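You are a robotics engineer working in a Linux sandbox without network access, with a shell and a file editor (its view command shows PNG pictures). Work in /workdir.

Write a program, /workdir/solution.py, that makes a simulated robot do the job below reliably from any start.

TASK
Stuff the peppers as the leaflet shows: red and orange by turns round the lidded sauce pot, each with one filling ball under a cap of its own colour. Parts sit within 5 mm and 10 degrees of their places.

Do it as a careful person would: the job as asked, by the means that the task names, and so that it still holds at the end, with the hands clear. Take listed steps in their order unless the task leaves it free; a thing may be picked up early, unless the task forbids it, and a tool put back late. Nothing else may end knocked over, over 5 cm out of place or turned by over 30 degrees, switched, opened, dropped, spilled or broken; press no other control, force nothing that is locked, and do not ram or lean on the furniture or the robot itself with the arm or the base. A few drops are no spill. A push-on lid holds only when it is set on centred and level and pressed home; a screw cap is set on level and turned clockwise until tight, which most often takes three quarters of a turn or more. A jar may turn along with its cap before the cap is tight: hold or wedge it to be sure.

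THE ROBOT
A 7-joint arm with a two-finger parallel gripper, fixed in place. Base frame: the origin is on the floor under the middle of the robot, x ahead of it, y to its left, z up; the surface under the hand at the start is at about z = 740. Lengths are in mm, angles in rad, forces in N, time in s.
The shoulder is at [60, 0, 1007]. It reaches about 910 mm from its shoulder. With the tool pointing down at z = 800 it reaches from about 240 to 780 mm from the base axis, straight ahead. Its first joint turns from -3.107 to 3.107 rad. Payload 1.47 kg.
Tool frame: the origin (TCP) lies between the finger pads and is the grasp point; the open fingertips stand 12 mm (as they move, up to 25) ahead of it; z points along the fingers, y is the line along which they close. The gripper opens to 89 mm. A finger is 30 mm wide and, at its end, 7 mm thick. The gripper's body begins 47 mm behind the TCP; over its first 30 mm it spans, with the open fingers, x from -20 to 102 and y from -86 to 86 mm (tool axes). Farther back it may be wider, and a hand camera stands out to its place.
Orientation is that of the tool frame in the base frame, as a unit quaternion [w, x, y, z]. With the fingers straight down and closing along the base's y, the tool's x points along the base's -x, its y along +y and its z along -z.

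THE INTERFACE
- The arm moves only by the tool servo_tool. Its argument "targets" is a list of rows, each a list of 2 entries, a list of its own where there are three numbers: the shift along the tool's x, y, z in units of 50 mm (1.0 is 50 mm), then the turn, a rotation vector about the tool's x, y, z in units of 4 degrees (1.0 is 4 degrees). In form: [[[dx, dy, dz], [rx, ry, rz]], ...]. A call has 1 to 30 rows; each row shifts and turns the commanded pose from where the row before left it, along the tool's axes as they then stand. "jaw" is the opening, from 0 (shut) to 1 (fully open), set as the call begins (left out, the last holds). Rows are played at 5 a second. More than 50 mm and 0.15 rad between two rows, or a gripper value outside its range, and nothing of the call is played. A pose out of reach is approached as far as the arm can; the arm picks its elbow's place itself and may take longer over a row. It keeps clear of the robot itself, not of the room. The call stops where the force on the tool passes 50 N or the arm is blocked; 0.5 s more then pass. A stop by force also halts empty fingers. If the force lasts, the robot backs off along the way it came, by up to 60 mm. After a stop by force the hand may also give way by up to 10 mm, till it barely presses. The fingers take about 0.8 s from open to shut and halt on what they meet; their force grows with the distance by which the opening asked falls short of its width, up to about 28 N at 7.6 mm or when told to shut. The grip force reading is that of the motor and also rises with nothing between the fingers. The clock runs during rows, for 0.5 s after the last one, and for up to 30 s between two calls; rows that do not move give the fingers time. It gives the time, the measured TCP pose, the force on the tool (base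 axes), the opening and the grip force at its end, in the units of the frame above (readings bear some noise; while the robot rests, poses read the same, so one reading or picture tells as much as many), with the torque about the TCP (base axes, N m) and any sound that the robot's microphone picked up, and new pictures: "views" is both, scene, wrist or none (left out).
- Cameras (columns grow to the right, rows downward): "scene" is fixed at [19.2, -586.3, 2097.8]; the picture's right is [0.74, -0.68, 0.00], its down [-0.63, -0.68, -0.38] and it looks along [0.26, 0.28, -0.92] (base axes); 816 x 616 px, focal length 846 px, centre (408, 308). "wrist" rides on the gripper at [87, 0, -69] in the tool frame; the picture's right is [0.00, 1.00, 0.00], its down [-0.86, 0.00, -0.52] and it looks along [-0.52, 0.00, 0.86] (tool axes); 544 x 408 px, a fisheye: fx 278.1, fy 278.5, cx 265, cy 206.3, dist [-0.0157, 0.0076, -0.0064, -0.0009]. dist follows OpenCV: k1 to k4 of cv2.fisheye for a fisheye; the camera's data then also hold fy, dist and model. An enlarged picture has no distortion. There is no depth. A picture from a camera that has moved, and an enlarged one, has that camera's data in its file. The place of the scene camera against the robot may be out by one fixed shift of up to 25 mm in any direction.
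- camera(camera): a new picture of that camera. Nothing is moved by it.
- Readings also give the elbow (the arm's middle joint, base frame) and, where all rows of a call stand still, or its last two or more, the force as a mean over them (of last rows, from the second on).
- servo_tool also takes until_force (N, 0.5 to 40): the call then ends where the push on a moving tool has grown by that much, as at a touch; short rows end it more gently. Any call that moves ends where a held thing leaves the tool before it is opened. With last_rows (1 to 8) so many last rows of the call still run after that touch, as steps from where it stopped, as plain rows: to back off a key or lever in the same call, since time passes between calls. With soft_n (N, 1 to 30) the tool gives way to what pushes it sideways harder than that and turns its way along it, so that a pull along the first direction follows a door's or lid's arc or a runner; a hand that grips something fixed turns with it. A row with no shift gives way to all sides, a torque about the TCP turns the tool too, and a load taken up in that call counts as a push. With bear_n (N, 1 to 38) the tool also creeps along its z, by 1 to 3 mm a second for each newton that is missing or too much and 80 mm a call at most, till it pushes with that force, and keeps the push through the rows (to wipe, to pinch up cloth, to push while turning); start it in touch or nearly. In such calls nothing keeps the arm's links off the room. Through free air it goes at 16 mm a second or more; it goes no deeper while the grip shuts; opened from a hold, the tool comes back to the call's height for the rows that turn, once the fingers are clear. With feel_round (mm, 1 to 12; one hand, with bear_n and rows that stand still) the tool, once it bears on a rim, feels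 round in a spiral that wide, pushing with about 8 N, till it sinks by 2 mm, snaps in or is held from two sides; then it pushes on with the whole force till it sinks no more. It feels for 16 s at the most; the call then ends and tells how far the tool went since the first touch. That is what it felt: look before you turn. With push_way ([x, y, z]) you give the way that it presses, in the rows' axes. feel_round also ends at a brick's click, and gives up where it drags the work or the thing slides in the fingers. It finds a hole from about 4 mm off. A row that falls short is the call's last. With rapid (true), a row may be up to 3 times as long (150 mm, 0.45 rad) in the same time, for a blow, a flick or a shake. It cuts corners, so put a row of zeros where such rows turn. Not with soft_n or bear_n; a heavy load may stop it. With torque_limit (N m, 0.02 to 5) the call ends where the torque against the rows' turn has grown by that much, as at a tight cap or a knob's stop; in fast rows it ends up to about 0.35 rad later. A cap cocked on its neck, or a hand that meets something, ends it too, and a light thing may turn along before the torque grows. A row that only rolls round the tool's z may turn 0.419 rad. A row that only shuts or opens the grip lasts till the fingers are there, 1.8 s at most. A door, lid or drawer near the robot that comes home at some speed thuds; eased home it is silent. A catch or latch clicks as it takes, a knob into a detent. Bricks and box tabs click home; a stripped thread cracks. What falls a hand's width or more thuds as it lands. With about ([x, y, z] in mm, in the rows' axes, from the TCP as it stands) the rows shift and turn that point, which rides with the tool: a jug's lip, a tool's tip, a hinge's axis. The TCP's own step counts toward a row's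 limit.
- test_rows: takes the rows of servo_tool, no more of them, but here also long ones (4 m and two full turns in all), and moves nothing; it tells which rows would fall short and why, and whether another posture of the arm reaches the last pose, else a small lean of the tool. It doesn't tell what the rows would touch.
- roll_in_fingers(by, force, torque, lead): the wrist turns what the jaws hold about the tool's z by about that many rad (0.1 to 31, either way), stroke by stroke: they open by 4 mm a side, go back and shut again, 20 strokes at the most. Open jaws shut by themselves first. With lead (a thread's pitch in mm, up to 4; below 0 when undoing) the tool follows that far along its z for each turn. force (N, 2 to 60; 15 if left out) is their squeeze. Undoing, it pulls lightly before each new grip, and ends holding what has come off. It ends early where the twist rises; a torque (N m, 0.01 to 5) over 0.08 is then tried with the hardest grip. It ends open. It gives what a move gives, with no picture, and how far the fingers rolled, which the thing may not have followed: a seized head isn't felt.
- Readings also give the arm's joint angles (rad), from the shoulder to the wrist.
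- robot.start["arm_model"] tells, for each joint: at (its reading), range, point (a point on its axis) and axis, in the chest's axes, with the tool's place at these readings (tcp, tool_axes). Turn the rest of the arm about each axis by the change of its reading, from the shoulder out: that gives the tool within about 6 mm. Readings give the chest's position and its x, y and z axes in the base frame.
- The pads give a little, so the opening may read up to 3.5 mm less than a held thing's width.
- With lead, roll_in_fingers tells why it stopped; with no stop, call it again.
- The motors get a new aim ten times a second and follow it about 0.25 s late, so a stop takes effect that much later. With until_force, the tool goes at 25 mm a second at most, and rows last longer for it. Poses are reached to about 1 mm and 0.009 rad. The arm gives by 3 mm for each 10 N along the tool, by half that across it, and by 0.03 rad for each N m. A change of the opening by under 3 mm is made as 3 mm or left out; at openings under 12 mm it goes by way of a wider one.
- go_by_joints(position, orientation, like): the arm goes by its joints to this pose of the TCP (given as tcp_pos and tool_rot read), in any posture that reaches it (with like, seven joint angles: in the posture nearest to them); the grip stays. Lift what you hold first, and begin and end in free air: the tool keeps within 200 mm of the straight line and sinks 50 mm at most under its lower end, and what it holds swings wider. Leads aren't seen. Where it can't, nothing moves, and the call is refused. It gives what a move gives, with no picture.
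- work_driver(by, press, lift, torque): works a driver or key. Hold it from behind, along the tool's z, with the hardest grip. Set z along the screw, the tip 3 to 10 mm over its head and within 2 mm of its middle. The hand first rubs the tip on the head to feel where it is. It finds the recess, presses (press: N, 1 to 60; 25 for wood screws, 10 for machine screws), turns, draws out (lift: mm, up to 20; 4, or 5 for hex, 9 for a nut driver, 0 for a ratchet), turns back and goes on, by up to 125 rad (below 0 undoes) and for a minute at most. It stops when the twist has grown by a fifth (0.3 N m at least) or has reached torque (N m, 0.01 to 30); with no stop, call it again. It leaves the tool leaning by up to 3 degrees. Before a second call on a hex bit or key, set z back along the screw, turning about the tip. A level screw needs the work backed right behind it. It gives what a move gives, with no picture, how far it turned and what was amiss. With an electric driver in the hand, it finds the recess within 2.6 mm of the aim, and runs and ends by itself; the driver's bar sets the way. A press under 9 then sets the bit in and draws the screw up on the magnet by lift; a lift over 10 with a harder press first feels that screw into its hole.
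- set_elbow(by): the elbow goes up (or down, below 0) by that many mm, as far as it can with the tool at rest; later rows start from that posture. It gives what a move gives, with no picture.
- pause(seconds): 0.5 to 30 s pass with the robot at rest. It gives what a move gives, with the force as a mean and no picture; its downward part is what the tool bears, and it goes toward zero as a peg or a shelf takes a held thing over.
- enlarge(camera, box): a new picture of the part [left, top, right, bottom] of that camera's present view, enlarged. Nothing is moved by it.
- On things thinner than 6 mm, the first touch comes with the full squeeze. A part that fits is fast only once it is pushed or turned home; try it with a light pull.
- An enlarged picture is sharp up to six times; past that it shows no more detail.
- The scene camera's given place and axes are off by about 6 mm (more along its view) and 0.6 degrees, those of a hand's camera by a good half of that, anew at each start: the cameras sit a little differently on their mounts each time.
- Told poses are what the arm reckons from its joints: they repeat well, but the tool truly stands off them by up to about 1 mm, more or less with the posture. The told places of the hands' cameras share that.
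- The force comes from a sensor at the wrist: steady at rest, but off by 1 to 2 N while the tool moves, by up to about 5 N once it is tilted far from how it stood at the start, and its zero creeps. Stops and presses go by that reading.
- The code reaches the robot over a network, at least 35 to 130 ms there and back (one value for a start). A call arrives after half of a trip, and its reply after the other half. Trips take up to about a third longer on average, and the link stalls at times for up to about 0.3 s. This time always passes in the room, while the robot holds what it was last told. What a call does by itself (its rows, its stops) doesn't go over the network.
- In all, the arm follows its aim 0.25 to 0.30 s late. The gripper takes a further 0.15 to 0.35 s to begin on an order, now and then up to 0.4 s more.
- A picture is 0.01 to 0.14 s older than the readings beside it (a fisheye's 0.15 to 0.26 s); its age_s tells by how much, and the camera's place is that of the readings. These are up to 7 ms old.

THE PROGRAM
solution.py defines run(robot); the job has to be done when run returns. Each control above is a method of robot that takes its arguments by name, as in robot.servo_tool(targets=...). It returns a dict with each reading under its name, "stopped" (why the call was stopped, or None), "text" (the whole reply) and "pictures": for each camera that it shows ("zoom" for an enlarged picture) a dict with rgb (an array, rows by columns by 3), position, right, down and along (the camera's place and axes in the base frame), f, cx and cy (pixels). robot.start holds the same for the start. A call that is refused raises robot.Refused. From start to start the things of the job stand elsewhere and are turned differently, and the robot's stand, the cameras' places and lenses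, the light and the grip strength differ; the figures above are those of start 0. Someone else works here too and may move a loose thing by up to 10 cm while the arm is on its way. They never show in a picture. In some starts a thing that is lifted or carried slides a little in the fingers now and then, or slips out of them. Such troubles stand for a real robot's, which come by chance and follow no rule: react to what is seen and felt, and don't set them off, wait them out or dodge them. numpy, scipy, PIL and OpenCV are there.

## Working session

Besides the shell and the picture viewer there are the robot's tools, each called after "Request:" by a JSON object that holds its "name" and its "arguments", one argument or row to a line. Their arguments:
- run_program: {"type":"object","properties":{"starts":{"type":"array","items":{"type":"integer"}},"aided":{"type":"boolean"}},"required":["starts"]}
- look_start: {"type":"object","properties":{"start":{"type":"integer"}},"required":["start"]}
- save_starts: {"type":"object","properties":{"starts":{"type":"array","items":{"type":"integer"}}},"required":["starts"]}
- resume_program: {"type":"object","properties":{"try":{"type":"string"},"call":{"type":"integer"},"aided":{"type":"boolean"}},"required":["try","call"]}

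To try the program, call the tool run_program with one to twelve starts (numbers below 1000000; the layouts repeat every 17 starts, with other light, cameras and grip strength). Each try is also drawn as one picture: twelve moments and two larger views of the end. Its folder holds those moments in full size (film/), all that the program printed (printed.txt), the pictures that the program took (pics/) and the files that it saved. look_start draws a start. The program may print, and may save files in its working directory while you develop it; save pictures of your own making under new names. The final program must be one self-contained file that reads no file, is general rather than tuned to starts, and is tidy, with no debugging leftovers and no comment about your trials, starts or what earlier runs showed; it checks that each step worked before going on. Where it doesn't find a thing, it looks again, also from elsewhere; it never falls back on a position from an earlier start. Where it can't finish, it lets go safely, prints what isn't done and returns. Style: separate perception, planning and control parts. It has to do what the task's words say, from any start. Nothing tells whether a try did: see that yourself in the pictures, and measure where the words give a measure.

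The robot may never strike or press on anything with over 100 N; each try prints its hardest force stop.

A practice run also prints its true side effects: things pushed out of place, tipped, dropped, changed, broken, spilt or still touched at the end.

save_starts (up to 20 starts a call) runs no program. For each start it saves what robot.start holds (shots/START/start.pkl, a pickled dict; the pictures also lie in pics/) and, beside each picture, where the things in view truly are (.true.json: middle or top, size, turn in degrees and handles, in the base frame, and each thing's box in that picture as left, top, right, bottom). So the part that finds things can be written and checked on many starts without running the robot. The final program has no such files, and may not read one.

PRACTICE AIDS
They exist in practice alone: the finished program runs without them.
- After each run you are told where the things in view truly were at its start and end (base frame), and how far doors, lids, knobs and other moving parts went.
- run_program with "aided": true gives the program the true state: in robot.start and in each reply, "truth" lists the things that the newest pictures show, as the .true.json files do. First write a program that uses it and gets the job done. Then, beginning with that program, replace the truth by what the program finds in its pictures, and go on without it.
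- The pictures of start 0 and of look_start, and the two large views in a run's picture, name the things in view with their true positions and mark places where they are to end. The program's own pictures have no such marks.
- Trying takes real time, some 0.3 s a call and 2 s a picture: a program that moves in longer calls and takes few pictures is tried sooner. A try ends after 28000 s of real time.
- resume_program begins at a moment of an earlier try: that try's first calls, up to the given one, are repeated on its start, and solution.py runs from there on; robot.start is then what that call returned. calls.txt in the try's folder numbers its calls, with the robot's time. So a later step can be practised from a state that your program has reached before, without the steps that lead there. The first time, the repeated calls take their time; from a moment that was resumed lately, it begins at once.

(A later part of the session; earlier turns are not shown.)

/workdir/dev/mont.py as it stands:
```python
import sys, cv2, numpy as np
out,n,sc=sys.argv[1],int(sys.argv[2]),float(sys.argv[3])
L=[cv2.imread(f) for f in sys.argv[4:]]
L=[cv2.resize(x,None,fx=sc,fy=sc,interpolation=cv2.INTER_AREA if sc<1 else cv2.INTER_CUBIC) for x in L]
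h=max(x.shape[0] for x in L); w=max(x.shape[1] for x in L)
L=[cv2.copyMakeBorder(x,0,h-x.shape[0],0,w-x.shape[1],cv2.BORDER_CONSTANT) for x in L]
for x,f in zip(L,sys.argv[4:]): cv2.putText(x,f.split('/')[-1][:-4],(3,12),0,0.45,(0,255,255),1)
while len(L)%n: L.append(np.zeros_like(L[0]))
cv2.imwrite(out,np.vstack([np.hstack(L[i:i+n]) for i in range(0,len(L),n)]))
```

```bash
cd /workdir/runs/005_start0; grep -v -E '^(clock|tool_rot|joint|elbow|chest|opening|grasp_f|torque)' printed.txt | sed -E 's/q \[[^]]*\]//; s/\] \[[^]]*\]  F/] F/' | cut -c1-150; ls pics | grep png | tr '\n' ' '
```

```text
move [ 440    0 1000] err [-0.2 -0.1 -0.6] F [-0.2, 0.0, -0.1] op 88.8 0.0 t 2.4 None
move [ 440 -100  950] err [0.2 0.  0.2] F [-0.1, -0.1, -0.1] op 88.8 0.1 t 6.2 None
move [ 511.7 -415.4  900. ] err [-0.5  0.  -0.8] F [0.1, -0.1, 0.1] op 80.0 0.1 t 8.8 None
move [ 511.7 -415.4  834.5] err [-0.3  0.4 -0.4] F [0.0, 0.0, 0.0] op 80.0 0.0 t 10.1 None
move [ 511.7 -415.4  804.5] err [ 0.   0.4 -0.8] F [-0.1, 0.1, 0.0] op 80.0 0.0 t 12.1 None
jaw 50 55.5 16.7 [-0.2, -0.7, 0.3] [511.3, -414.7, 804.2] 14.1 None
move [ 511.7 -415.4  824.5] err [ 0.2  0.6 -0.2] F [0.0, -0.1, -2.0] op 55.5 16.4 t 15.3 None
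move [ 511.7 -415.4  900. ] err [-0.4  0.8 -0.4] F [0.2, -0.1, -1.6] op 55.5 17.0 t 16.9 None
move [ 440.7 -166.3  900. ] err [-0.2  0.7 -0.5] F [-0.1, -0.1, -1.7] op 55.5 17.3 t 19.1 None
move [ 440.7 -166.3  849.5] err [ 0.4  0.4 -0.3] F [0.0, -0.1, -1.8] op 55.5 17.2 t 20.4 None
move [ 440.7 -166.3  796.5] err [0.4 0.6 8.8] F [0.3, 0.0, -0.3] op 55.5 16.4 t 24.4 stopped in row 17: the force on the tool changed by as much as wa
tcp_pos: [441.1, -165.7, 805.3]
wrist_force: [0.3, 0.0, -0.3]
stopped in row 17: the force on the tool changed by as much as was asked; the commanded pose now lies on the row's line, as far along as the tool got
jaw 70 69.5 0.0 [-0.1, -0.1, 0.1] [441.1, -165.7, 805.3] 26.4 None
move [ 441.1 -165.7  900. ] err [-0.8  0.1  0.3] F [-0.1, 0.1, 0.0] op 69.5 0.1 t 27.8 None
move [ 519.2 -524.8  900. ] err [-0.9 -0.3  0.2] F [0.2, 0.0, 0.3] op 49.5 0.0 t 30.8 None
move [ 519.2 -524.8  817. ] err [-0.9  0.6 -0.5] F [-0.1, 0.1, 0.0] op 49.5 0.0 t 32.3 None
move [ 519.2 -524.8  787. ] err [-0.9  0.2 -0.8] F [0.2, 0.0, 0.1] op 49.5 0.0 t 34.3 None
jaw 10 18.0 20.5 [0.2, 0.2, 0.3] [518.2, -524.8, 786.5] 36.4 None
move [ 519.2 -524.8  807. ] err [-0.6 -0.3  0. ] F [-0.1, 0.0, -0.4] op 18.0 20.1 t 37.6 None
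move [ 519.2 -524.8  900. ] err [-0.6 -0.3 -0.5] F [-0.1, -0.3, -0.3] op 18.0 19.8 t 39.4 None
move [ 400 -350  980] err [-0.7  0.6 -0.3] F [0.2, 0.1, -0.5] op 18.0 20.1 t 41.4 None
move [ 350 -400 1100] err [-1.  -0.2 -0.3] F [-0.2, 0.0, -0.4] op 18.0 20.9 t 45.2 None
move [ 350 -400 1100] err [-0.3  0.7 -0.7] F [0.2, -0.2, -0.6] op 18.0 19.9 t 48.2 None
move [ 350 -400 1100] err [-1.2 -0.2 -1.2] F [0.1, -0.2, -0.6] op 18.0 20.4 t 50.0 None
move [ 400 -300  950] err [-102.8 -126.3  124. ] F [0.1, -0.3, -0.3] op 18.0 20.2 t 51.0 None
move [ 440.7 -166.3  900. ] err [-147.8 -262.1  174.6] F [0.3, -0.2, -0.6] op 18.0 20.1 t 51.8 None
move [ 440.7 -166.3  878. ] err [-159.7 -263.   177.5] F [0.3, -0.3, -0.4] op 18.0 20.6 t 52.8 None
move [ 440.7 -166.3  825. ] err [-188.3 -266.9  187.4] F [0.3, -0.2, -0.8] op 18.0 20.3 t 57.2 None
jaw 40 39.5 0.1 [0.4, -0.2, 0.0] [252.5, -433.2, 1012.4] 59.0 None
move [ 440.7 -166.3  900. ] err [-146.9 -261.6  175.2] F [0.1, -0.2, -0.3] op 39.5 0.0 t 60.2 None
move [286.5  48.7 900. ] err [   7.2 -476.7  175.2] F [0.2, -0.4, -0.2] op 73.5 0.2 t 61.6 None
move [286.5  48.7 837. ] err [ -27.1 -481.   185.1] F [-0.1, -0.4, -0.1] op 73.5 0.0 t 62.8 None
move [286.5  48.7 807. ] err [ -43.9 -483.2  190. ] F [0.2, 0.0, 0.1] op 73.5 0.3 t 64.8 None
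jaw 54 53.5 0.0 [0.2, -0.3, 0.2] [242.6, -434.5, 997.0] 66.6 None
move [286.5  48.7 827. ] err [ -32.8 -481.9  186.8] F [0.1, -0.3, -0.2] op 53.5 0.0 t 67.8 None
move [286.5  48.7 900. ] err [   6.6 -476.3  175.4] F [0.0, -0.3, -0.2] op 53.5 0.0 t 69.4 None
move [ 400 -350  980] err [165.9 227.2 -10.9] F [0.3, -0.1, 0.0] op 53.5 0.1 t 72.5 None
move [ 350 -400 1100] err [ 239.9  275.5 -117. ] F [0.2, -0.2, -0.2] op 53.5 0.1 t 73.8 None
move [ 350 -400 1100] err [ 239.1  275.5 -116.6] F [0.0, -0.3, 0.1] op 53.5 0.0 t 74.9 None
move [ 350 -400 1100] err [ 237.8  273.6 -116.2] F [-0.5, -0.3, 0.3] op 53.5 0.0 t 77.0 None
move [ 400 -300  950] err [168.8 128.7  23.5] F [-0.7, -0.4, 0.4] op 53.5 0.1 t 78.4 None
move [ 440.1 -247.6  900. ] err [95.59  1.4  83.7 ] F [-0.4, -0.5, 0.2] op 53.5 0.2 t 80.4 None
move [ 440.1 -247.6  852. ] err [ 75.29 -25.9   97.4 ] F [-0.3, -0.5, 0.5] op 53.5 0.1 t 81.7 None
move [ 440.1 -247.6  799. ] err [ 54.99 -55.3  113.  ] F [-0.3, -0.5, 0.5] op 53.5 0.0 t 86.1 None
jaw 72 71.5 0.0 [-0.5, -0.6, 0.6] [494.9, -303.1, 911.9] 87.9 None
move [ 440.1 -247.6  900. ] err [95.59  2.7  84.1 ] F [-0.6, -0.5, 0.1] op 71.5 0.1 t 89.5 None
move [ 390.5 -402.3  900. ] err [128.7 286.8 -12. ] F [-0.4, -0.4, 0.2] op 59.5 0.1 t 91.5 None
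move [ 390.5 -402.3  814.6] err [ 95.  239.6  14.7] F [1.1, 2.0, 4.5] op 60.0 1.6 t 92.9 None
move [ 390.5 -402.3  784.6] err [ 94.  237.9  43. ] F [1.1, 0.9, 2.5] op 60.0 0.1 t 94.1 stopped in row 1: the force on the tool changed by as much as
tcp_pos: [484.5, -164.4, 827.6]
wrist_force: [1.1, 0.9, 2.5]
stopped in row 1: the force on the tool changed by as much as was asked; the commanded pose now lies on the row's line, as far along as the tool got
jaw 38 38.0 0.6 [1.2, 1.4, 3.3] [485.1, -164.3, 828.4] 96.1 None
move [ 390.5 -402.3  804.6] err [14.2 33.8  7.3] F [-0.5, -0.5, 0.1] op 38.0 0.1 t 101.3 None
move [ 390.5 -402.3  900. ] err [ 14.8  33.7 -80.1] F [0.0, -0.3, 0.6] op 38.0 0.1 t 102.1 None
move [ 440.1 -247.6  900. ] err [ -35.51 -120.9   -79.7 ] F [-0.6, -0.4, 0.0] op 38.0 0.1 t 102.9 None
move [ 440.1 -247.6  883. ] err [ -42.51 -130.7   -75.2 ] F [-0.3, -0.6, 0.2] op 38.0 0.0 t 103.9 None
move [ 440.1 -247.6  830. ] err [ -49.71 -141.8   -35.1 ] F [-0.2, -0.5, -0.1] op 38.8 1.7 t 106.3 stopped in row 9: the force on the tool changed by 
tcp_pos: [390.4, -389.4, 794.9]
wrist_force: [-0.2, -0.5, -0.1]
stopped in row 9: the force on the tool changed by as much as was asked; the commanded pose now lies on the row's line, as far along as the tool got
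jaw 50 49.5 0.0 [-0.3, -0.6, 0.2] [390.5, -389.4, 795.0] 108.1 None
move [ 390.4 -389.4  900. ] err [  -0.3    0.5 -103.7] F [-0.5, -0.3, 0.3] op 49.5 0.1 t 108.9 None
move [516.  227.5 900. ] err [ -39.2 -175.8 -104. ] F [-3.1, -3.9, 2.7] op 40.8 0.0 t 113.3 stopped in row 18: the force on the tool passed its limit 
tcp_pos: [476.8, 51.7, 796.0]
wrist_force: [-3.1, -3.9, 2.7]
stops so far: 1, the hardest at 50 N
stopped in row 18: the force on the tool passed its limit at 50 N (the readings are from after the stop); the commanded pose is now the measured one
move [516.  227.5 826. ] err [ -40.1 -173.8  -27.7] F [-2.7, -5.2, 3.6] op 40.8 0.2 t 114.3 stopped in row 3: the force on the tool passed its limit a
tcp_pos: [475.9, 53.7, 798.3]
wrist_force: [-2.7, -5.2, 3.6]
stops so far: 2, the hardest at 55 N
stopped in row 3: the force on the tool passed its limit at 55 N (the readings are from after the stop); the commanded pose is now the measured one
move [516.  227.5 796. ] err [ -40.3 -173.7    2.9] F [-0.9, -2.3, 2.6] op 40.8 0.1 t 115.3 stopped in row 1: the force on the tool changed by as much
tcp_pos: [475.7, 53.8, 798.9]
wrist_force: [-0.9, -2.3, 2.6]
stops so far: 2, the hardest at 55 N
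stopped in row 1: the force on the tool changed by as much as was asked; the commanded pose now lies on the row's line, as far along as the tool got
jaw 4 3.5 0.0 [-1.5, -1.7, 2.4] [477.1, 53.1, 802.1] 118.1 stopped in row 4: the held thing left the tool; the commanded pose is now the measured one
move [516.  227.5 816. ] err [ -38.4 -172.2   -9.8] F [-2.3, -4.4, 3.7] op 3.2 0.0 t 119.7 stopped in row 4: the force on the tool passed its limit at
tcp_pos: [477.6, 55.3, 806.2]
wrist_force: [-2.3, -4.4, 3.7]
stops so far: 3, the hardest at 67 N
stopped in row 4: the force on the tool passed its limit at 67 N (the readings are from after the stop); the commanded pose is now the measured one
move [516.  227.5 900. ] err [-2.2 -0.6  0.6] F [0.1, -0.3, -0.1] op 3.2 0.1 t 121.9 None
move [ 400 -350  980] err [ 2.7 -0.8 -0.5] F [0.1, -0.2, -0.1] op 3.2 0.1 t 126.5 None
move [ 350 -400 1100] err [ 2.8 -1.1 -0.8] F [-0.2, -0.3, 0.0] op 3.2 0.0 t 130.3 None
move [ 350 -400 1100] err [ 1.3 -1.2 -1.9] F [0.4, -0.6, 0.2] op 3.2 0.1 t 132.6 None
move [ 350 -400 1100] err [ 1.  -1.3 -1.7] F [0.3, -0.4, -0.1] op 3.2 0.1 t 133.5 None
move [ 400 -300  950] err [-122.5 -135.7  111.3] F [-0.1, -0.9, -0.2] op 3.2 0.1 t 134.7 None
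move [ 440.1 -247.6  900. ] err [-170.11 -190.2   160.3 ] F [0.0, -0.6, -0.2] op 3.2 0.0 t 135.5 None
move [ 440.1 -247.6  899. ] err [-170.11 -190.2   161.2 ] F [0.2, -0.3, -0.1] op 3.2 0.0 t 136.5 None
move [ 440.1 -247.6  846. ] err [-198.51 -193.2   169.9 ] F [0.1, -0.2, 0.1] op 3.2 0.1 t 140.9 None
jaw 30 30.5 0.1 [0.2, -0.4, 0.2] [241.6, -440.8, 1015.9] 142.7 None
move [ 440.1 -247.6  900. ] err [-170.81 -190.7   160.  ] F [0.4, -0.3, -0.4] op 30.5 0.0 t 144.7 None
move [ 390.1 -247.6  930. ] err [-120.01 -191.5   130.  ] F [0.1, -0.4, -0.1] op 30.5 0.1 t 145.5 None
000_scene.png 000_wrist.png 005_wrist.png 006_wrist.png 008_wrist.png 010_wrist.png 011_wrist.png 013_wrist.png 014_wrist.png 016_wrist.png 017_wrist.png 020_wrist.png 021_wrist.png 022_wrist.png 025_wrist.png 029_wrist.png 031_zoom.png 034_wrist.png 035_wrist.png 036_wrist.png 038_wrist.png 039_wrist.png 041_wrist.png 043_wrist.png 044_wrist.png 047_wrist.png 051_wrist.png 052_zoom.png 055_wrist.png 057_wrist.png 058_wrist.png 060_wrist.png 061_wrist.png 064_wrist.png 065_wrist.png 066_wrist.png 069_wrist.png 070_wrist.png 071_wrist.png 072_wrist.png 073_wrist.png 075_wrist.png 077_wrist.png 079_wrist.png 080_wrist.png 082_wrist.png 087_wrist.png 088_zoom.png 091_wrist.png 092_wrist.png 093_wrist.png 095_wrist.png 096_wrist.png 097_scene.png 097_wrist.png 098_zoom.png 
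```

```bash
cd /workdir; cat > dev/base.py <<'E'
import numpy as np, cv2, math, pickle
from scipy.spatial.transform import Rotation as Rot
def pose(r):
    q=r['tool_rot']; return np.array(r['tcp_pos'],float), Rot.from_quat([q[1],q[2],q[3],q[0]]).as_matrix()
def wrap(a): return (a+np.pi)%(2*np.pi)-np.pi
def rz(a): return Rot.from_rotvec([0,0,a]).as_matrix()
def down(yaw_deg, pitch=0):
    return rz(math.radians(yaw_deg))@np.diag([1.,-1,-1])@Rot.from_rotvec([0,math.radians(pitch),0]).as_matrix()
def head(R): return math.atan2(R[0,1],-R[1,1])
def az(p): return math.atan2(p[1],p[0]-60)
class A:
    def __init__(s,robot):
        s.robot=robot; s.take(robot.start)
    def take(s,r): s.r=r; s.p,s.R=pose(r); return r
    def rows(s,p,R,step=40,turn=0.14):
        q7=s.r['joint angles'][6]
        rho0=-q7+wrap(head(s.R)-az(s.p)+q7); dy=wrap(head(R)-az(p))-rho0+az(p)-az(s.p)
        rv=Rot.from_matrix((rz(dy)@s.R).T@R).as_rotvec(); d=p-s.p
        n=max(1,math.ceil(np.linalg.norm(d)/step),math.ceil((np.linalg.norm(rv)+abs(dy))/turn))
        out=[];Rc=s.R
        for i in range(1,n+1):
            Rn=rz(dy*i/n)@s.R@Rot.from_rotvec(rv*i/n).as_matrix()
            out.append([(Rc.T@d/n/50).tolist(),(np.degrees(Rot.from_matrix(Rc.T@Rn).as_rotvec())/4).tolist()]); Rc=Rn
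        return out
    def move(s,p,R=None,step=40,still=1,**k):
        R=s.Rw if R is None else R; s.Rw=R; p=np.array(p,float)
        rows=s.rows(p,R,step)+[[[0,0,0],[0,0,0]]]*still
        while rows:
            s.take(s.robot.servo_tool(targets=rows[:30],**k)); rows=rows[30:]
            if s.r['stopped']: break
        print('move',np.round(p,1),'err',np.round(s.p-p,1),'q7',s.r['joint angles'][6],'F',s.r['wrist_force'],'op',s.r['opening'],s.r['grasp_force'],'t',s.r['clock'],(s.r['stopped'] or '')[:60])
        if np.linalg.norm(s.p-p)>5 and not ('until_force' in k and s.r['stopped']): raise RuntimeError(s.r['text'])
        return s.r
    def jaw(s,mm,n=4,**k):
        s.take(s.robot.servo_tool(targets=[[[0,0,0],[0,0,0]]]*n,jaw=min(1,mm/89),**k))
        print('jaw',mm,s.r['opening'],s.r['grasp_force'],s.r['wrist_force'],s.r['tcp_pos'],s.r['clock'],s.r['stopped']); return s.r
def project(c,P):
    M=np.array([c['right'],c['down'],c['along']]); X=(P-np.array(c['position']))@M.T
    if c.get('model')=='fisheye':
        r=np.hypot(X[...,0],X[...,1])+1e-9; t=np.arctan2(r,X[...,2]); k=c['dist']
        td=t*(1+k[0]*t**2+k[1]*t**4+k[2]*t**6+k[3]*t**8)
        return np.stack([c['cx']+c['f']*td*X[...,0]/r,c['cy']+c['fy']*td*X[...,1]/r],-1)
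    return np.stack([c['cx']+c['f']*X[...,0]/X[...,2],c['cy']+c['f']*X[...,1]/X[...,2]],-1)
def zs(robot,P,half=40):
    pic=robot.start['pictures']['scene']; uv=project(pic,np.array([P],float))[0]
    return robot.enlarge(camera='scene',box=[int(max(0,uv[0]-half*4/3)),int(max(0,uv[1]-half)),int(min(816,uv[0]+half*4/3)),int(min(616,uv[1]+half))])
E
cat dev/base.py > solution.py; cat >> solution.py <<'E'
def run(robot):
    a=A(robot)
    C=np.array([440.7,-166.3])
    a.move([440,-100,1000],down(0))
    def pick(P,yaw,z,pre,w):
        a.move([*P,900],down(yaw),jaw=pre/89); a.move([*P,z+30],views='wrist'); a.move([*P,z],until_force=5,views='wrist'); a.jaw(w,views='wrist'); a.move([*P,z+20],step=10);a.move([*P,900],still=3,views='wrist')
    def show(yaw):
        a.move([400,-200,980],down(-30)); a.move([480,-330,1150],down(-45,60))
        a.move([480,-330,1200],down(-45,110),views='wrist'); zs(robot,a.p+a.R[:,2]*15,50); print('SHOW',a.p.tolist(),a.R.tolist());a.move([480,-330,1150],down(-45,60)); a.move([400,-200,980],down(-30))
    def place(P,yaw,z,post,f=4):
        a.move([*P,900],down(yaw),views='wrist'); a.move([*P,z+45],views='wrist'); r=a.move([*P,z-8],until_force=f,step=3,views='wrist'); a.jaw(post,views='wrist'); a.move([*a.p[:2],900],views='wrist')
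    pick([511.7,-415.4],0,804.5,80,48); place(C,0,804.5,70)
    pick([519.2,-524.8],0,787,50,8); show(0); place(C,0,833,40)
    H=C+81.3*np.array([np.cos(-1.578),np.sin(-1.578)])
    pick([286.5,48.7],-12+45,807,74,52); show(0); place(H,-45,807,72)
    pick([390.5,-402.3],0,784.6,60,36); place(H,0,838,50)
    pick([516,227.5],20,796,40,2); show(0); place(H,0,854,30)
    a.move([*(H-[50,0]),930],views='both'); zs(robot,[*H,800],60)
E
```

```text
(no output)
```

Request:
{"name": "run_program", "arguments": {
  "starts": [0]
}}

```text
start 0: the program crashed; ended at 16 s after 7 calls; force stops 0; side effects: none; picture: runs/006_start0/film.png
truly, at the start (base frame, mm): pepper roaster middle [440.0, -166.0, 758.0], turned -90.0 degrees; red hollow pepper middle [275.0, 213.0, 777.0], turned -86.0 degrees; red pepper cap middle [440.0, 141.0, 767.0], turned -86.0 degrees; filling ball middle [315.0, -407.0, 765.0], turned -86.0 degrees; orange hollow pepper middle [281.0, 131.0, 777.0], turned -49.0 degrees; orange pepper cap middle [435.0, 223.0, 767.0], turned -33.0 degrees; filling ball middle [321.0, -485.0, 765.0], turned -25.0 degrees; red hollow pepper middle [286.0, 49.0, 777.0], turned -12.0 degrees; red pepper cap middle [515.0, 228.0, 767.0], turned 20.0 degrees; filling ball middle [326.0, -563.0, 765.0], turned 36.0 degrees; orange hollow pepper middle [360.0, 136.0, 777.0], turned 25.0 degrees; orange pepper cap middle [445.0, 59.0, 767.0], turned 73.0 degrees; filling ball middle [390.0, -402.0, 765.0], turned 97.0 degrees; red hollow pepper middle [355.0, 218.0, 777.0], turned 62.0 degrees; red pepper cap middle [525.0, 64.0, 767.0], turned 126.0 degrees; filling ball middle [395.0, -479.0, 765.0], turned 158.0 degrees
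truly, at the end (base frame, mm): pepper roaster middle [440.0, -166.0, 758.0], turned -90.0 degrees; red hollow pepper middle [275.0, 213.0, 777.0], turned -86.0 degrees; red pepper cap middle [440.0, 141.0, 767.0], turned -86.0 degrees; filling ball middle [315.0, -407.0, 765.0], turned -86.0 degrees; orange hollow pepper middle [281.0, 131.0, 777.0], turned -49.0 degrees; orange pepper cap middle [435.0, 223.0, 767.0], turned -33.0 degrees; filling ball middle [321.0, -485.0, 765.0], turned -25.0 degrees; red hollow pepper middle [286.0, 49.0, 777.0], turned -12.0 degrees; red pepper cap middle [515.0, 228.0, 767.0], turned 20.0 degrees; filling ball middle [326.0, -563.0, 765.0], turned 36.0 degrees; orange hollow pepper middle [360.0, 136.0, 777.0], turned 25.0 degrees; orange pepper cap middle [445.0, 59.0, 767.0], turned 73.0 degrees; filling ball middle [390.0, -402.0, 765.0], turned 97.0 degrees; red hollow pepper middle [355.0, 218.0, 777.0], turned 62.0 degrees; red pepper cap middle [525.0, 64.0, 767.0], turned 126.0 degrees; filling ball middle [396.0, -479.0, 765.0], turned 158.0 degrees
move [ 440. -100. 1000.] err [-0.2 -0.1  0.2] q7 -0.246 F [0.0, 0.1, -0.1] op 88.8 0.0 t 5.4 
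move [ 511.7 -415.4  900. ] err [-0.4 -0.8  0.9] q7 -0.841 F [-0.1, -0.4, -0.2] op 80.0 0.1 t 8.1 
move [ 511.7 -415.4  834.5] err [0.1 0.4 0.1] q7 -0.853 F [-0.1, 0.1, 0.0] op 80.0 0.1 t 9.3 
move [ 511.7 -415.4  804.5] err [ 0.3 -1.6 10.6] q7 -0.855 F [-0.5, 0.5, 1.6] op 80.0 0.0 t 11.2 stopped in row 2: the force on the tool changed by as much a
jaw 48 49.2 2.9 [-1.9, -4.1, 7.6] [511.1, -422.3, 822.7] 13.2 None
move [ 511.7 -415.4  824.5] err [-0.3  0.1 -0.8] q7 -0.862 F [-2.8, -3.4, 8.1] op 49.2 3.5 t 14.2 
move [ 511.7 -415.4  900. ] err [ 1.8  4.2 -6.5] q7 -0.838 F [0.0, -0.2, 0.0] op 48.0 0.0 t 15.8 
Traceback (most recent call last):
  File "solution.py", line 58, in run
    pick([511.7,-415.4],0,804.5,80,48); place(C,0,804.5,70)
    ~~~~^^^^^^^^^^^^^^^^^^^^^^^^^^^^^^
  File "solution.py", line 52, in pick
    a.move([*P,900],down(yaw),jaw=pre/89); a.move([*P,z+30],views='wrist'); a.move([*P,z],until_force=5,views='wrist'); a.jaw(w,views='wrist'); a.move([*P,z+20],step=10);a.move([*P,900],still=3,views='wrist')
                                                                                                                                                                          ~~~~~~^^^^^^^^^^^^^^^^^^^^^^^^^^^^^^^^
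  File "solution.py", line 32, in move
    if np.linalg.norm(s.p-p)>5 and not ('until_force' in k and s.r['stopped']): raise RuntimeError(s.r['text'])
                                                                                ^^^^^^^^^^^^^^^^^^^^^^^^^^^^^^^
RuntimeError: clock: 15.8
tcp_pos: [513.5, -411.2, 893.5]
tool_rot: [-0.007, 1.0, 0.003, -0.004]
wrist_force: [0.0, -0.2, 0.0]
mean force: [-0.13, 0.1, 0.29]
torque: [0.03, 0.0, 0.0]
opening: 48.0
grasp_force: 0.0
joint angles: [-0.536, 0.572, -0.265, 1.482, 0.162, 1.124, -0.838]
elbow: [226.1, -114.9, 1225.9]
joints allow a turn about the tool's z of: [4.189, -2.443]
chest position: [-0.1, 0.1, 1006.9]
chest axes: [[1.0, 0.0, 0.0], [0.0, 1.0, 0.0], [0.0, 0.0, 1.0]]
```

```bash
cd /workdir/runs/006_start0/pics; python3 /workdir/dev/mont.py /workdir/pics/a.png 3 0.8 $(ls *wrist.png | tail -3) ../../005_start0/pics/{005,006,008}_wrist.png
```

```text
(no output)
```

View /workdir/pics/a.png

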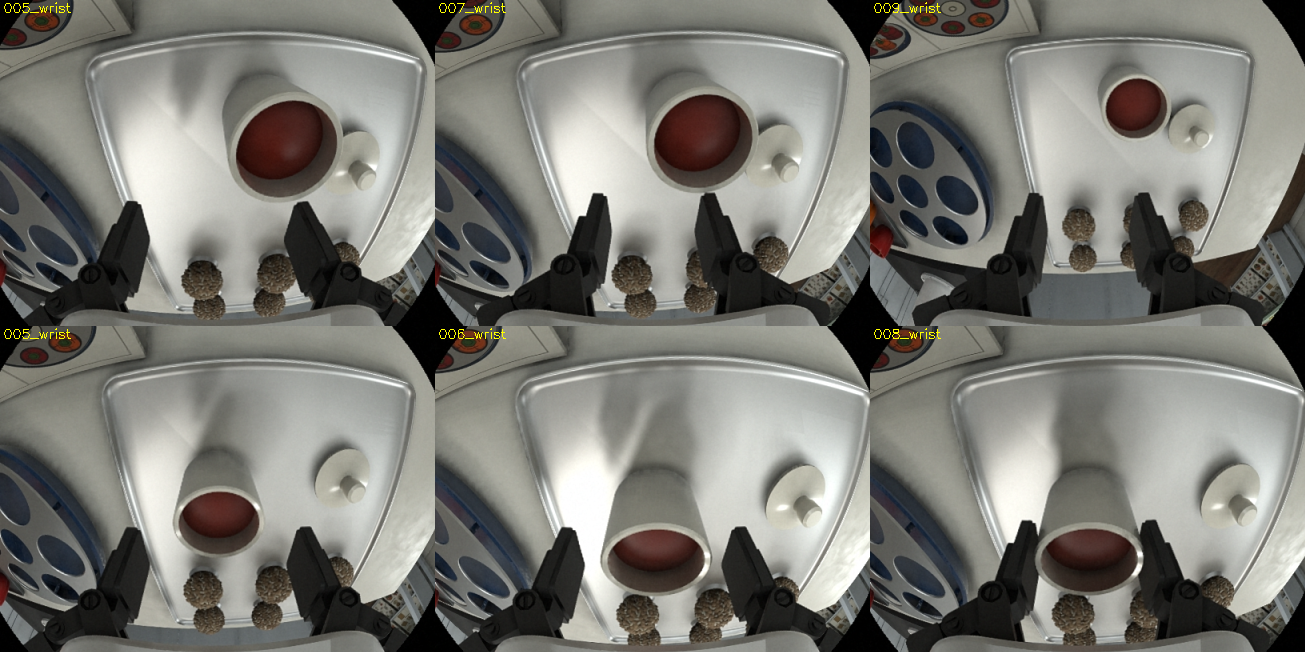

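```bash
cd /workdir/runs/006_start0/; ls pics film | tr '\n' ' '; cat calls.txt; python3 - <<'E'
import cv2,glob,numpy as np
L=[cv2.imread(f) for f in sorted(glob.glob('film/*.png'))]
print(L[0].shape)
L=[cv2.resize(x,(408,308),interpolation=cv2.INTER_AREA) for x in L]
w=cv2.resize(cv2.imread(sorted(glob.glob('pics/*wrist.png'))[1]),(408,308))
cv2.imwrite('/workdir/pics/a.png',np.vstack([np.hstack(L[3:7]),np.hstack(L[7:10]+[w])]))
E
```

```text
film: 00_0s.png 01_0s.png 02_5s.png 03_5s.png 04_5s.png 05_5s.png 06_11s.png 07_11s.png 08_11s.png 09_11s.png 10_16s.png 11_16s.png  pics: 000_scene.json 000_scene.png 000_wrist.json 000_wrist.png 004_wrist.json 004_wrist.png 005_wrist.json 005_wrist.png 007_wrist.json 007_wrist.png 009_wrist.json 009_wrist.png 1 5.4 s servo_tool
2 8.1 s servo_tool
3 9.3 s servo_tool
4 11.2 s servo_tool
5 13.2 s servo_tool
6 14.2 s servo_tool
7 15.8 s servo_tool
(400, 640, 3)
```

View /workdir/pics/a.png

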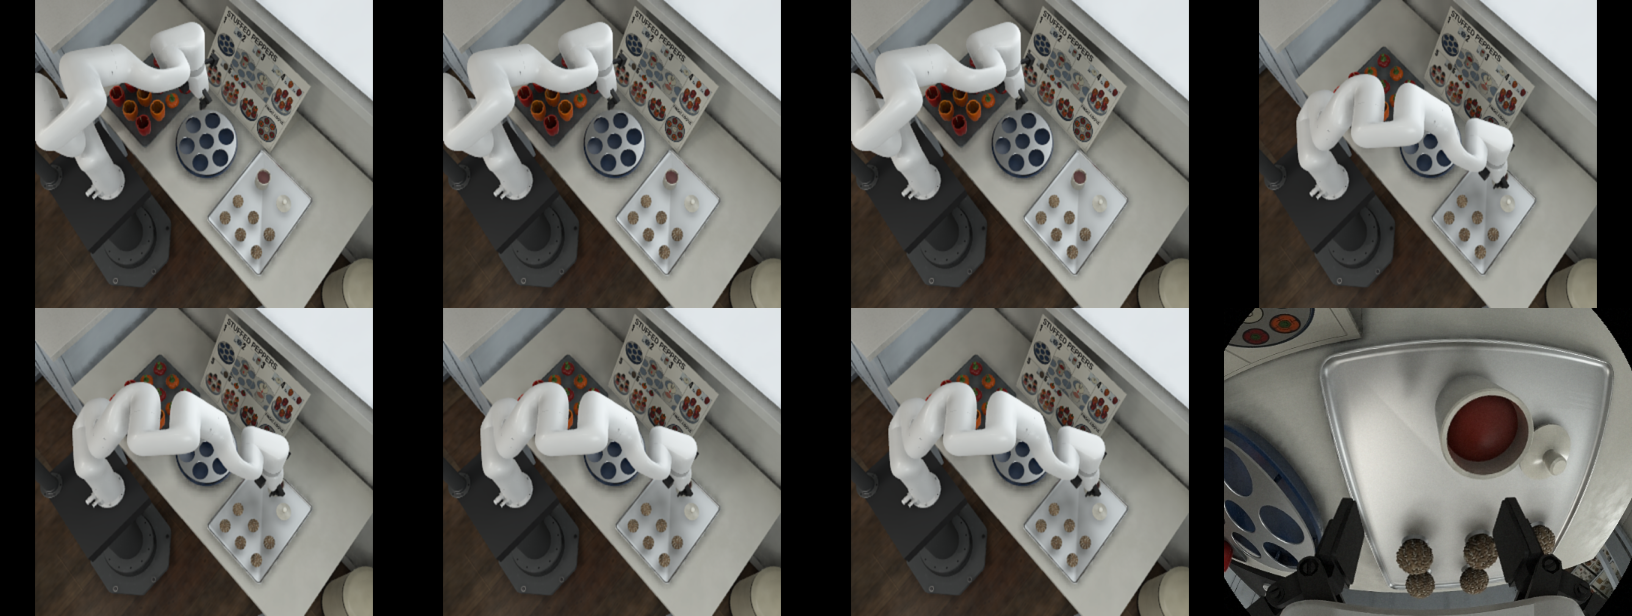

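Request:
{"name": "run_program", "arguments": {
  "starts": [0]
}}

```text
start 0: the program ran to its end; ended at 152 s after 76 calls; force stops 0; side effects: none; picture: runs/007_start0/film.png
truly, at the start (base frame, mm): pepper roaster middle [440.0, -166.0, 758.0], turned -90.0 degrees; red hollow pepper middle [275.0, 213.0, 777.0], turned -86.0 degrees; red pepper cap middle [440.0, 141.0, 767.0], turned -86.0 degrees; filling ball middle [315.0, -407.0, 765.0], turned -86.0 degrees; orange hollow pepper middle [281.0, 131.0, 777.0], turned -49.0 degrees; orange pepper cap middle [435.0, 223.0, 767.0], turned -33.0 degrees; filling ball middle [321.0, -485.0, 765.0], turned -25.0 degrees; red hollow pepper middle [286.0, 49.0, 777.0], turned -12.0 degrees; red pepper cap middle [515.0, 228.0, 767.0], turned 20.0 degrees; filling ball middle [326.0, -563.0, 765.0], turned 36.0 degrees; orange hollow pepper middle [360.0, 136.0, 777.0], turned 25.0 degrees; orange pepper cap middle [445.0, 59.0, 767.0], turned 73.0 degrees; filling ball middle [390.0, -402.0, 765.0], turned 97.0 degrees; red hollow pepper middle [355.0, 218.0, 777.0], turned 62.0 degrees; red pepper cap middle [525.0, 64.0, 767.0], turned 126.0 degrees; filling ball middle [395.0, -479.0, 765.0], turned 158.0 degrees
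truly, at the end (base frame, mm): pepper roaster middle [440.0, -166.0, 758.0], turned -90.0 degrees; red hollow pepper middle [275.0, 213.0, 777.0], turned -86.0 degrees; red pepper cap middle [440.0, 141.0, 767.0], turned -86.0 degrees; filling ball middle [315.0, -407.0, 765.0], turned -86.0 degrees; orange hollow pepper middle [281.0, 131.0, 777.0], turned -49.0 degrees; orange pepper cap middle [435.0, 223.0, 767.0], turned -33.0 degrees; filling ball middle [321.0, -485.0, 765.0], turned -25.0 degrees; red hollow pepper middle [441.0, -247.0, 778.0], turned -90.0 degrees; red pepper cap middle [440.0, -247.0, 827.0], turned 0.0 degrees; filling ball middle [326.0, -563.0, 765.0], turned 36.0 degrees; orange hollow pepper middle [360.0, 136.0, 777.0], turned 25.0 degrees; orange pepper cap middle [445.0, 59.0, 767.0], turned 73.0 degrees; red hollow pepper middle [355.0, 218.0, 777.0], turned 62.0 degrees; red pepper cap middle [525.0, 64.0, 767.0], turned 126.0 degrees; filling ball middle [395.0, -479.0, 765.0], turned 158.0 degrees; orange hollow pepper middle [366.0, 54.0, 777.0], turned 99.0 degrees
 [ 390.5 -402.3  900. ] err [-0.8  0.1 -0.4] q7 -0.99 F [-0.3, -0.1, -0.5] op 40.8 13.5 t 104.7 
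move [ 440.1 -247.6  900. ] err [-0.2  0.1  0.5] q7 -0.588 F [0.1, -0.3, -0.4] op 40.8 13.2 t 106.5 
move [ 440.1 -247.6  883. ] err [ 0.9 -0.6 -0.4] q7 -0.592 F [0.1, -0.3, -0.4] op 40.8 13.4 t 107.6 
move [ 440.1 -247.6  830. ] err [ 0.6 -0.7  4.1] q7 -0.639 F [-0.1, -0.2, 1.0] op 40.8 13.4 t 112.0 stopped in row 19: the force on the tool changed by as much 
jaw 50 49.5 0.0 [-0.1, -0.2, 0.1] [440.7, -248.3, 834.1] 113.8 None
move [ 440.7 -248.3  900. ] err [ 0.4  0.5 -0.3] q7 -0.588 F [-0.1, -0.2, 0.0] op 49.5 0.0 t 115.0 
move [516.  227.5 900. ] err [-2.1  0.5 -1. ] q7 0.148 F [0.1, -0.3, 0.1] op 39.5 0.1 t 118.5 
move [516.  227.5 826. ] err [0.7 0.1 0.3] q7 0.166 F [0.0, -0.2, 0.1] op 39.5 0.0 t 119.7 
move [516.  227.5 796. ] err [ 0.4 -0.6 -0.2] q7 0.176 F [-0.2, -0.1, -0.1] op 39.5 0.1 t 121.7 
jaw 2 10.8 24.1 [-0.1, -0.2, -0.2] [516.4, 226.9, 795.8] 123.7 None
move [516.  227.5 816. ] err [-0.8  0.   0.2] q7 0.178 F [0.1, -0.4, -0.4] op 10.8 23.6 t 125.1 
move [516.  227.5 900. ] err [ 0.3 -0.4 -0.4] q7 0.147 F [-0.2, -0.1, -0.3] op 10.8 23.2 t 127.0 
move [ 400. -200.  980.] err [-0.2 -0.1  0. ] q7 0.065 F [0.2, 0.1, -0.2] op 10.5 23.9 t 130.2 
move [ 480. -330. 1150.] err [-0.3 -0.3 -0.5] q7 0.658 F [-1.2, 0.0, 0.0] op 10.8 23.4 t 133.1 
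move [ 480. -330. 1200.] err [ 1.   1.  -1.2] q7 0.88 F [-1.6, 0.2, -0.2] op 10.8 24.0 t 135.5 
SHOW [481.0, -329.0, 1198.8] [[-0.2425920819696369, -0.7100491929715191, 0.6610440418959475], [0.24285982600633785, -0.7041508318047945, -0.667226131817982], [0.9392380883875014, -0.0013227354648955303, 0.3432638397691806]]
move [ 480. -330. 1150.] err [-1.3 -0.5  0.1] q7 0.77 F [-1.1, -0.2, 0.1] op 10.8 23.8 t 138.1 
move [ 400. -200.  980.] err [0.8 0.6 0.9] q7 0.11 F [0.0, -0.1, -0.2] op 10.8 24.4 t 140.9 
move [ 440.1 -247.6  900. ] err [-0.3 -0.9 -0.9] q7 -0.588 F [0.0, -0.1, -0.2] op 10.8 23.6 t 142.6 
move [ 440.1 -247.6  899. ] err [0.6 0.1 0.2] q7 -0.595 F [-0.1, -0.2, -0.3] op 10.8 23.8 t 143.6 
move [ 440.1 -247.6  846. ] err [0.5 0.5 9.7] q7 -0.646 F [-0.1, 0.2, 0.9] op 10.5 23.9 t 147.8 stopped in row 17: the force on the tool changed by as much 
jaw 30 29.5 0.0 [0.1, -0.3, 0.1] [440.7, -247.2, 855.7] 149.6 None
move [ 440.7 -247.2  900. ] err [-1.  -0.3 -0.4] q7 -0.602 F [0.0, -0.3, -0.1] op 29.5 0.1 t 150.8 
move [ 390.1 -247.6  930. ] err [-0.2  0.1  0.4] q7 -0.541 F [-0.3, -0.1, 0.1] op 29.5 0.1 t 152.0
```

```bash
cd /workdir/runs/007_start0/; grep -E 'jaw|stopped' printed.txt | cut -c1-130; ls pics | grep png | sed 's/.png//' | tr '\n' ' '; cd pics;  python3 /workdir/dev/mont.py /workdir/pics/a.png 2 0.9 *zoom.png
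```

```text
jaw 48 55.5 28.0 [-0.3, -0.2, 2.6] [511.4, -416.0, 805.5] 13.4 None
move [ 440.7 -166.3  796.5] err [ 0.7 -0.4 10. ] q7 -0.433 F [-0.1, 0.1, 0.2] op 55.5 27.7 t 23.6 stopped in row 17: the force on 
jaw 70 70.5 0.0 [0.0, 0.0, 0.2] [441.4, -166.6, 806.4] 25.5 None
jaw 8 17.5 22.3 [0.0, 0.1, 0.1] [518.9, -525.0, 786.8] 35.3 None
move [ 440.7 -166.3  825. ] err [ 0.4  0.  12.7] q7 -0.424 F [-0.1, -0.4, 0.4] op 17.5 22.4 t 57.9 stopped in row 16: the force on
jaw 40 39.5 0.1 [-0.2, -0.2, 0.0] [440.9, -166.2, 837.6] 59.9 None
jaw 52 55.2 8.5 [-0.4, 0.1, 0.7] [287.0, 49.1, 807.3] 68.6 None
move [ 440.1 -247.6  799. ] err [ 1.4 -0.4  9.1] q7 0.096 F [-0.1, 0.1, 0.6] op 55.2 9.1 t 90.7 stopped in row 17: the force on th
jaw 72 71.5 0.0 [-0.2, -0.2, 0.3] [441.5, -248.0, 808.1] 92.5 None
jaw 36 40.8 13.1 [-0.2, -0.3, 0.1] [390.3, -402.4, 783.8] 101.5 None
move [ 440.1 -247.6  830. ] err [ 0.6 -0.7  4.1] q7 -0.639 F [-0.1, -0.2, 1.0] op 40.8 13.4 t 112.0 stopped in row 19: the force o
jaw 50 49.5 0.0 [-0.1, -0.2, 0.1] [440.7, -248.3, 834.1] 113.8 None
jaw 2 10.8 24.1 [-0.1, -0.2, -0.2] [516.4, 226.9, 795.8] 123.7 None
move [ 440.1 -247.6  846. ] err [0.5 0.5 9.7] q7 -0.646 F [-0.1, 0.2, 0.9] op 10.5 23.9 t 147.8 stopped in row 17: the force on th
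jaw 30 29.5 0.0 [0.1, -0.3, 0.1] [440.7, -247.2, 855.7] 149.6 None
000_scene 000_wrist 004_wrist 005_wrist 007_wrist 009_wrist 010_wrist 012_wrist 013_wrist 015_wrist 016_wrist 019_wrist 020_wrist 021_wrist 024_wrist 028_wrist 030_zoom 034_wrist 035_wrist 036_wrist 038_wrist 039_wrist 042_wrist 043_wrist 044_wrist 047_wrist 051_wrist 053_zoom 057_wrist 058_wrist 059_wrist 061_wrist 062_wrist 065_wrist 066_wrist 067_wrist 070_wrist 071_wrist 072_wrist 074_wrist 075_wrist 077_wrist 079_wrist 080_wrist 082_wrist 084_wrist 088_wrist 089_zoom 093_wrist 094_wrist 095_wrist 097_wrist 098_wrist 099_scene 099_wrist 100_zoom 
```

View /workdir/pics/a.png

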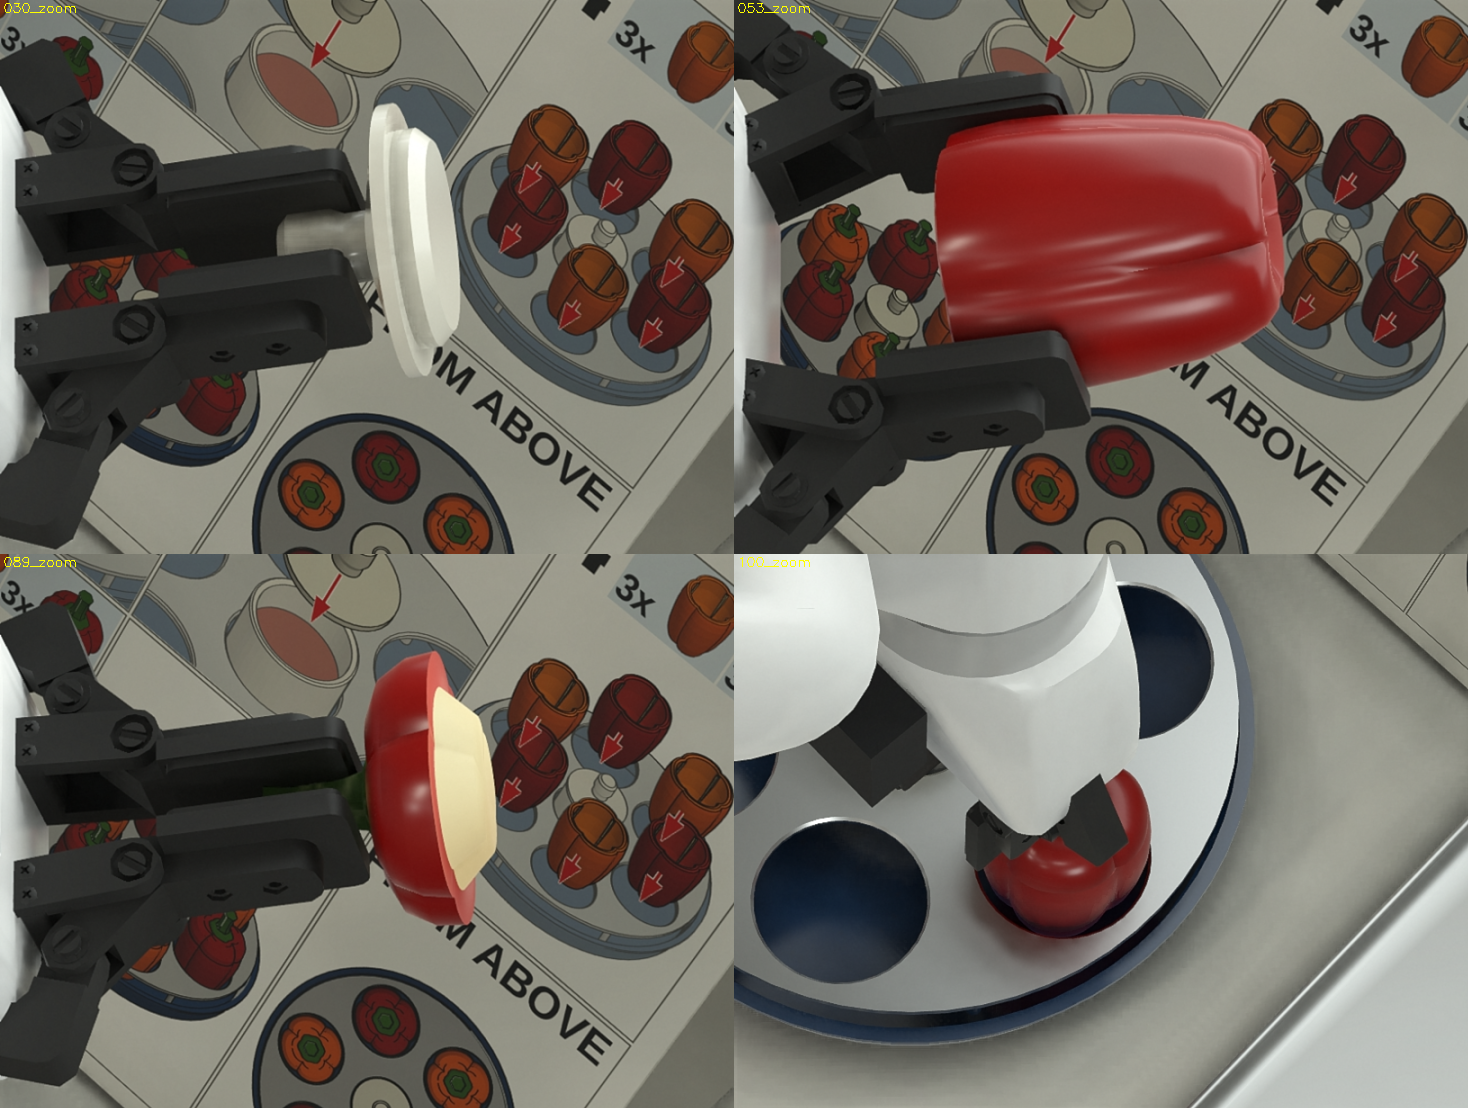

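```bash
cd /workdir/runs/007_start0/pics;  python3 /workdir/dev/mont.py /workdir/pics/a.png 4 0.8 {009,013,016,024,035,039,047,058,062,070,074,077,084,094,095,099}_wrist.png
```

```text
(no output)
```

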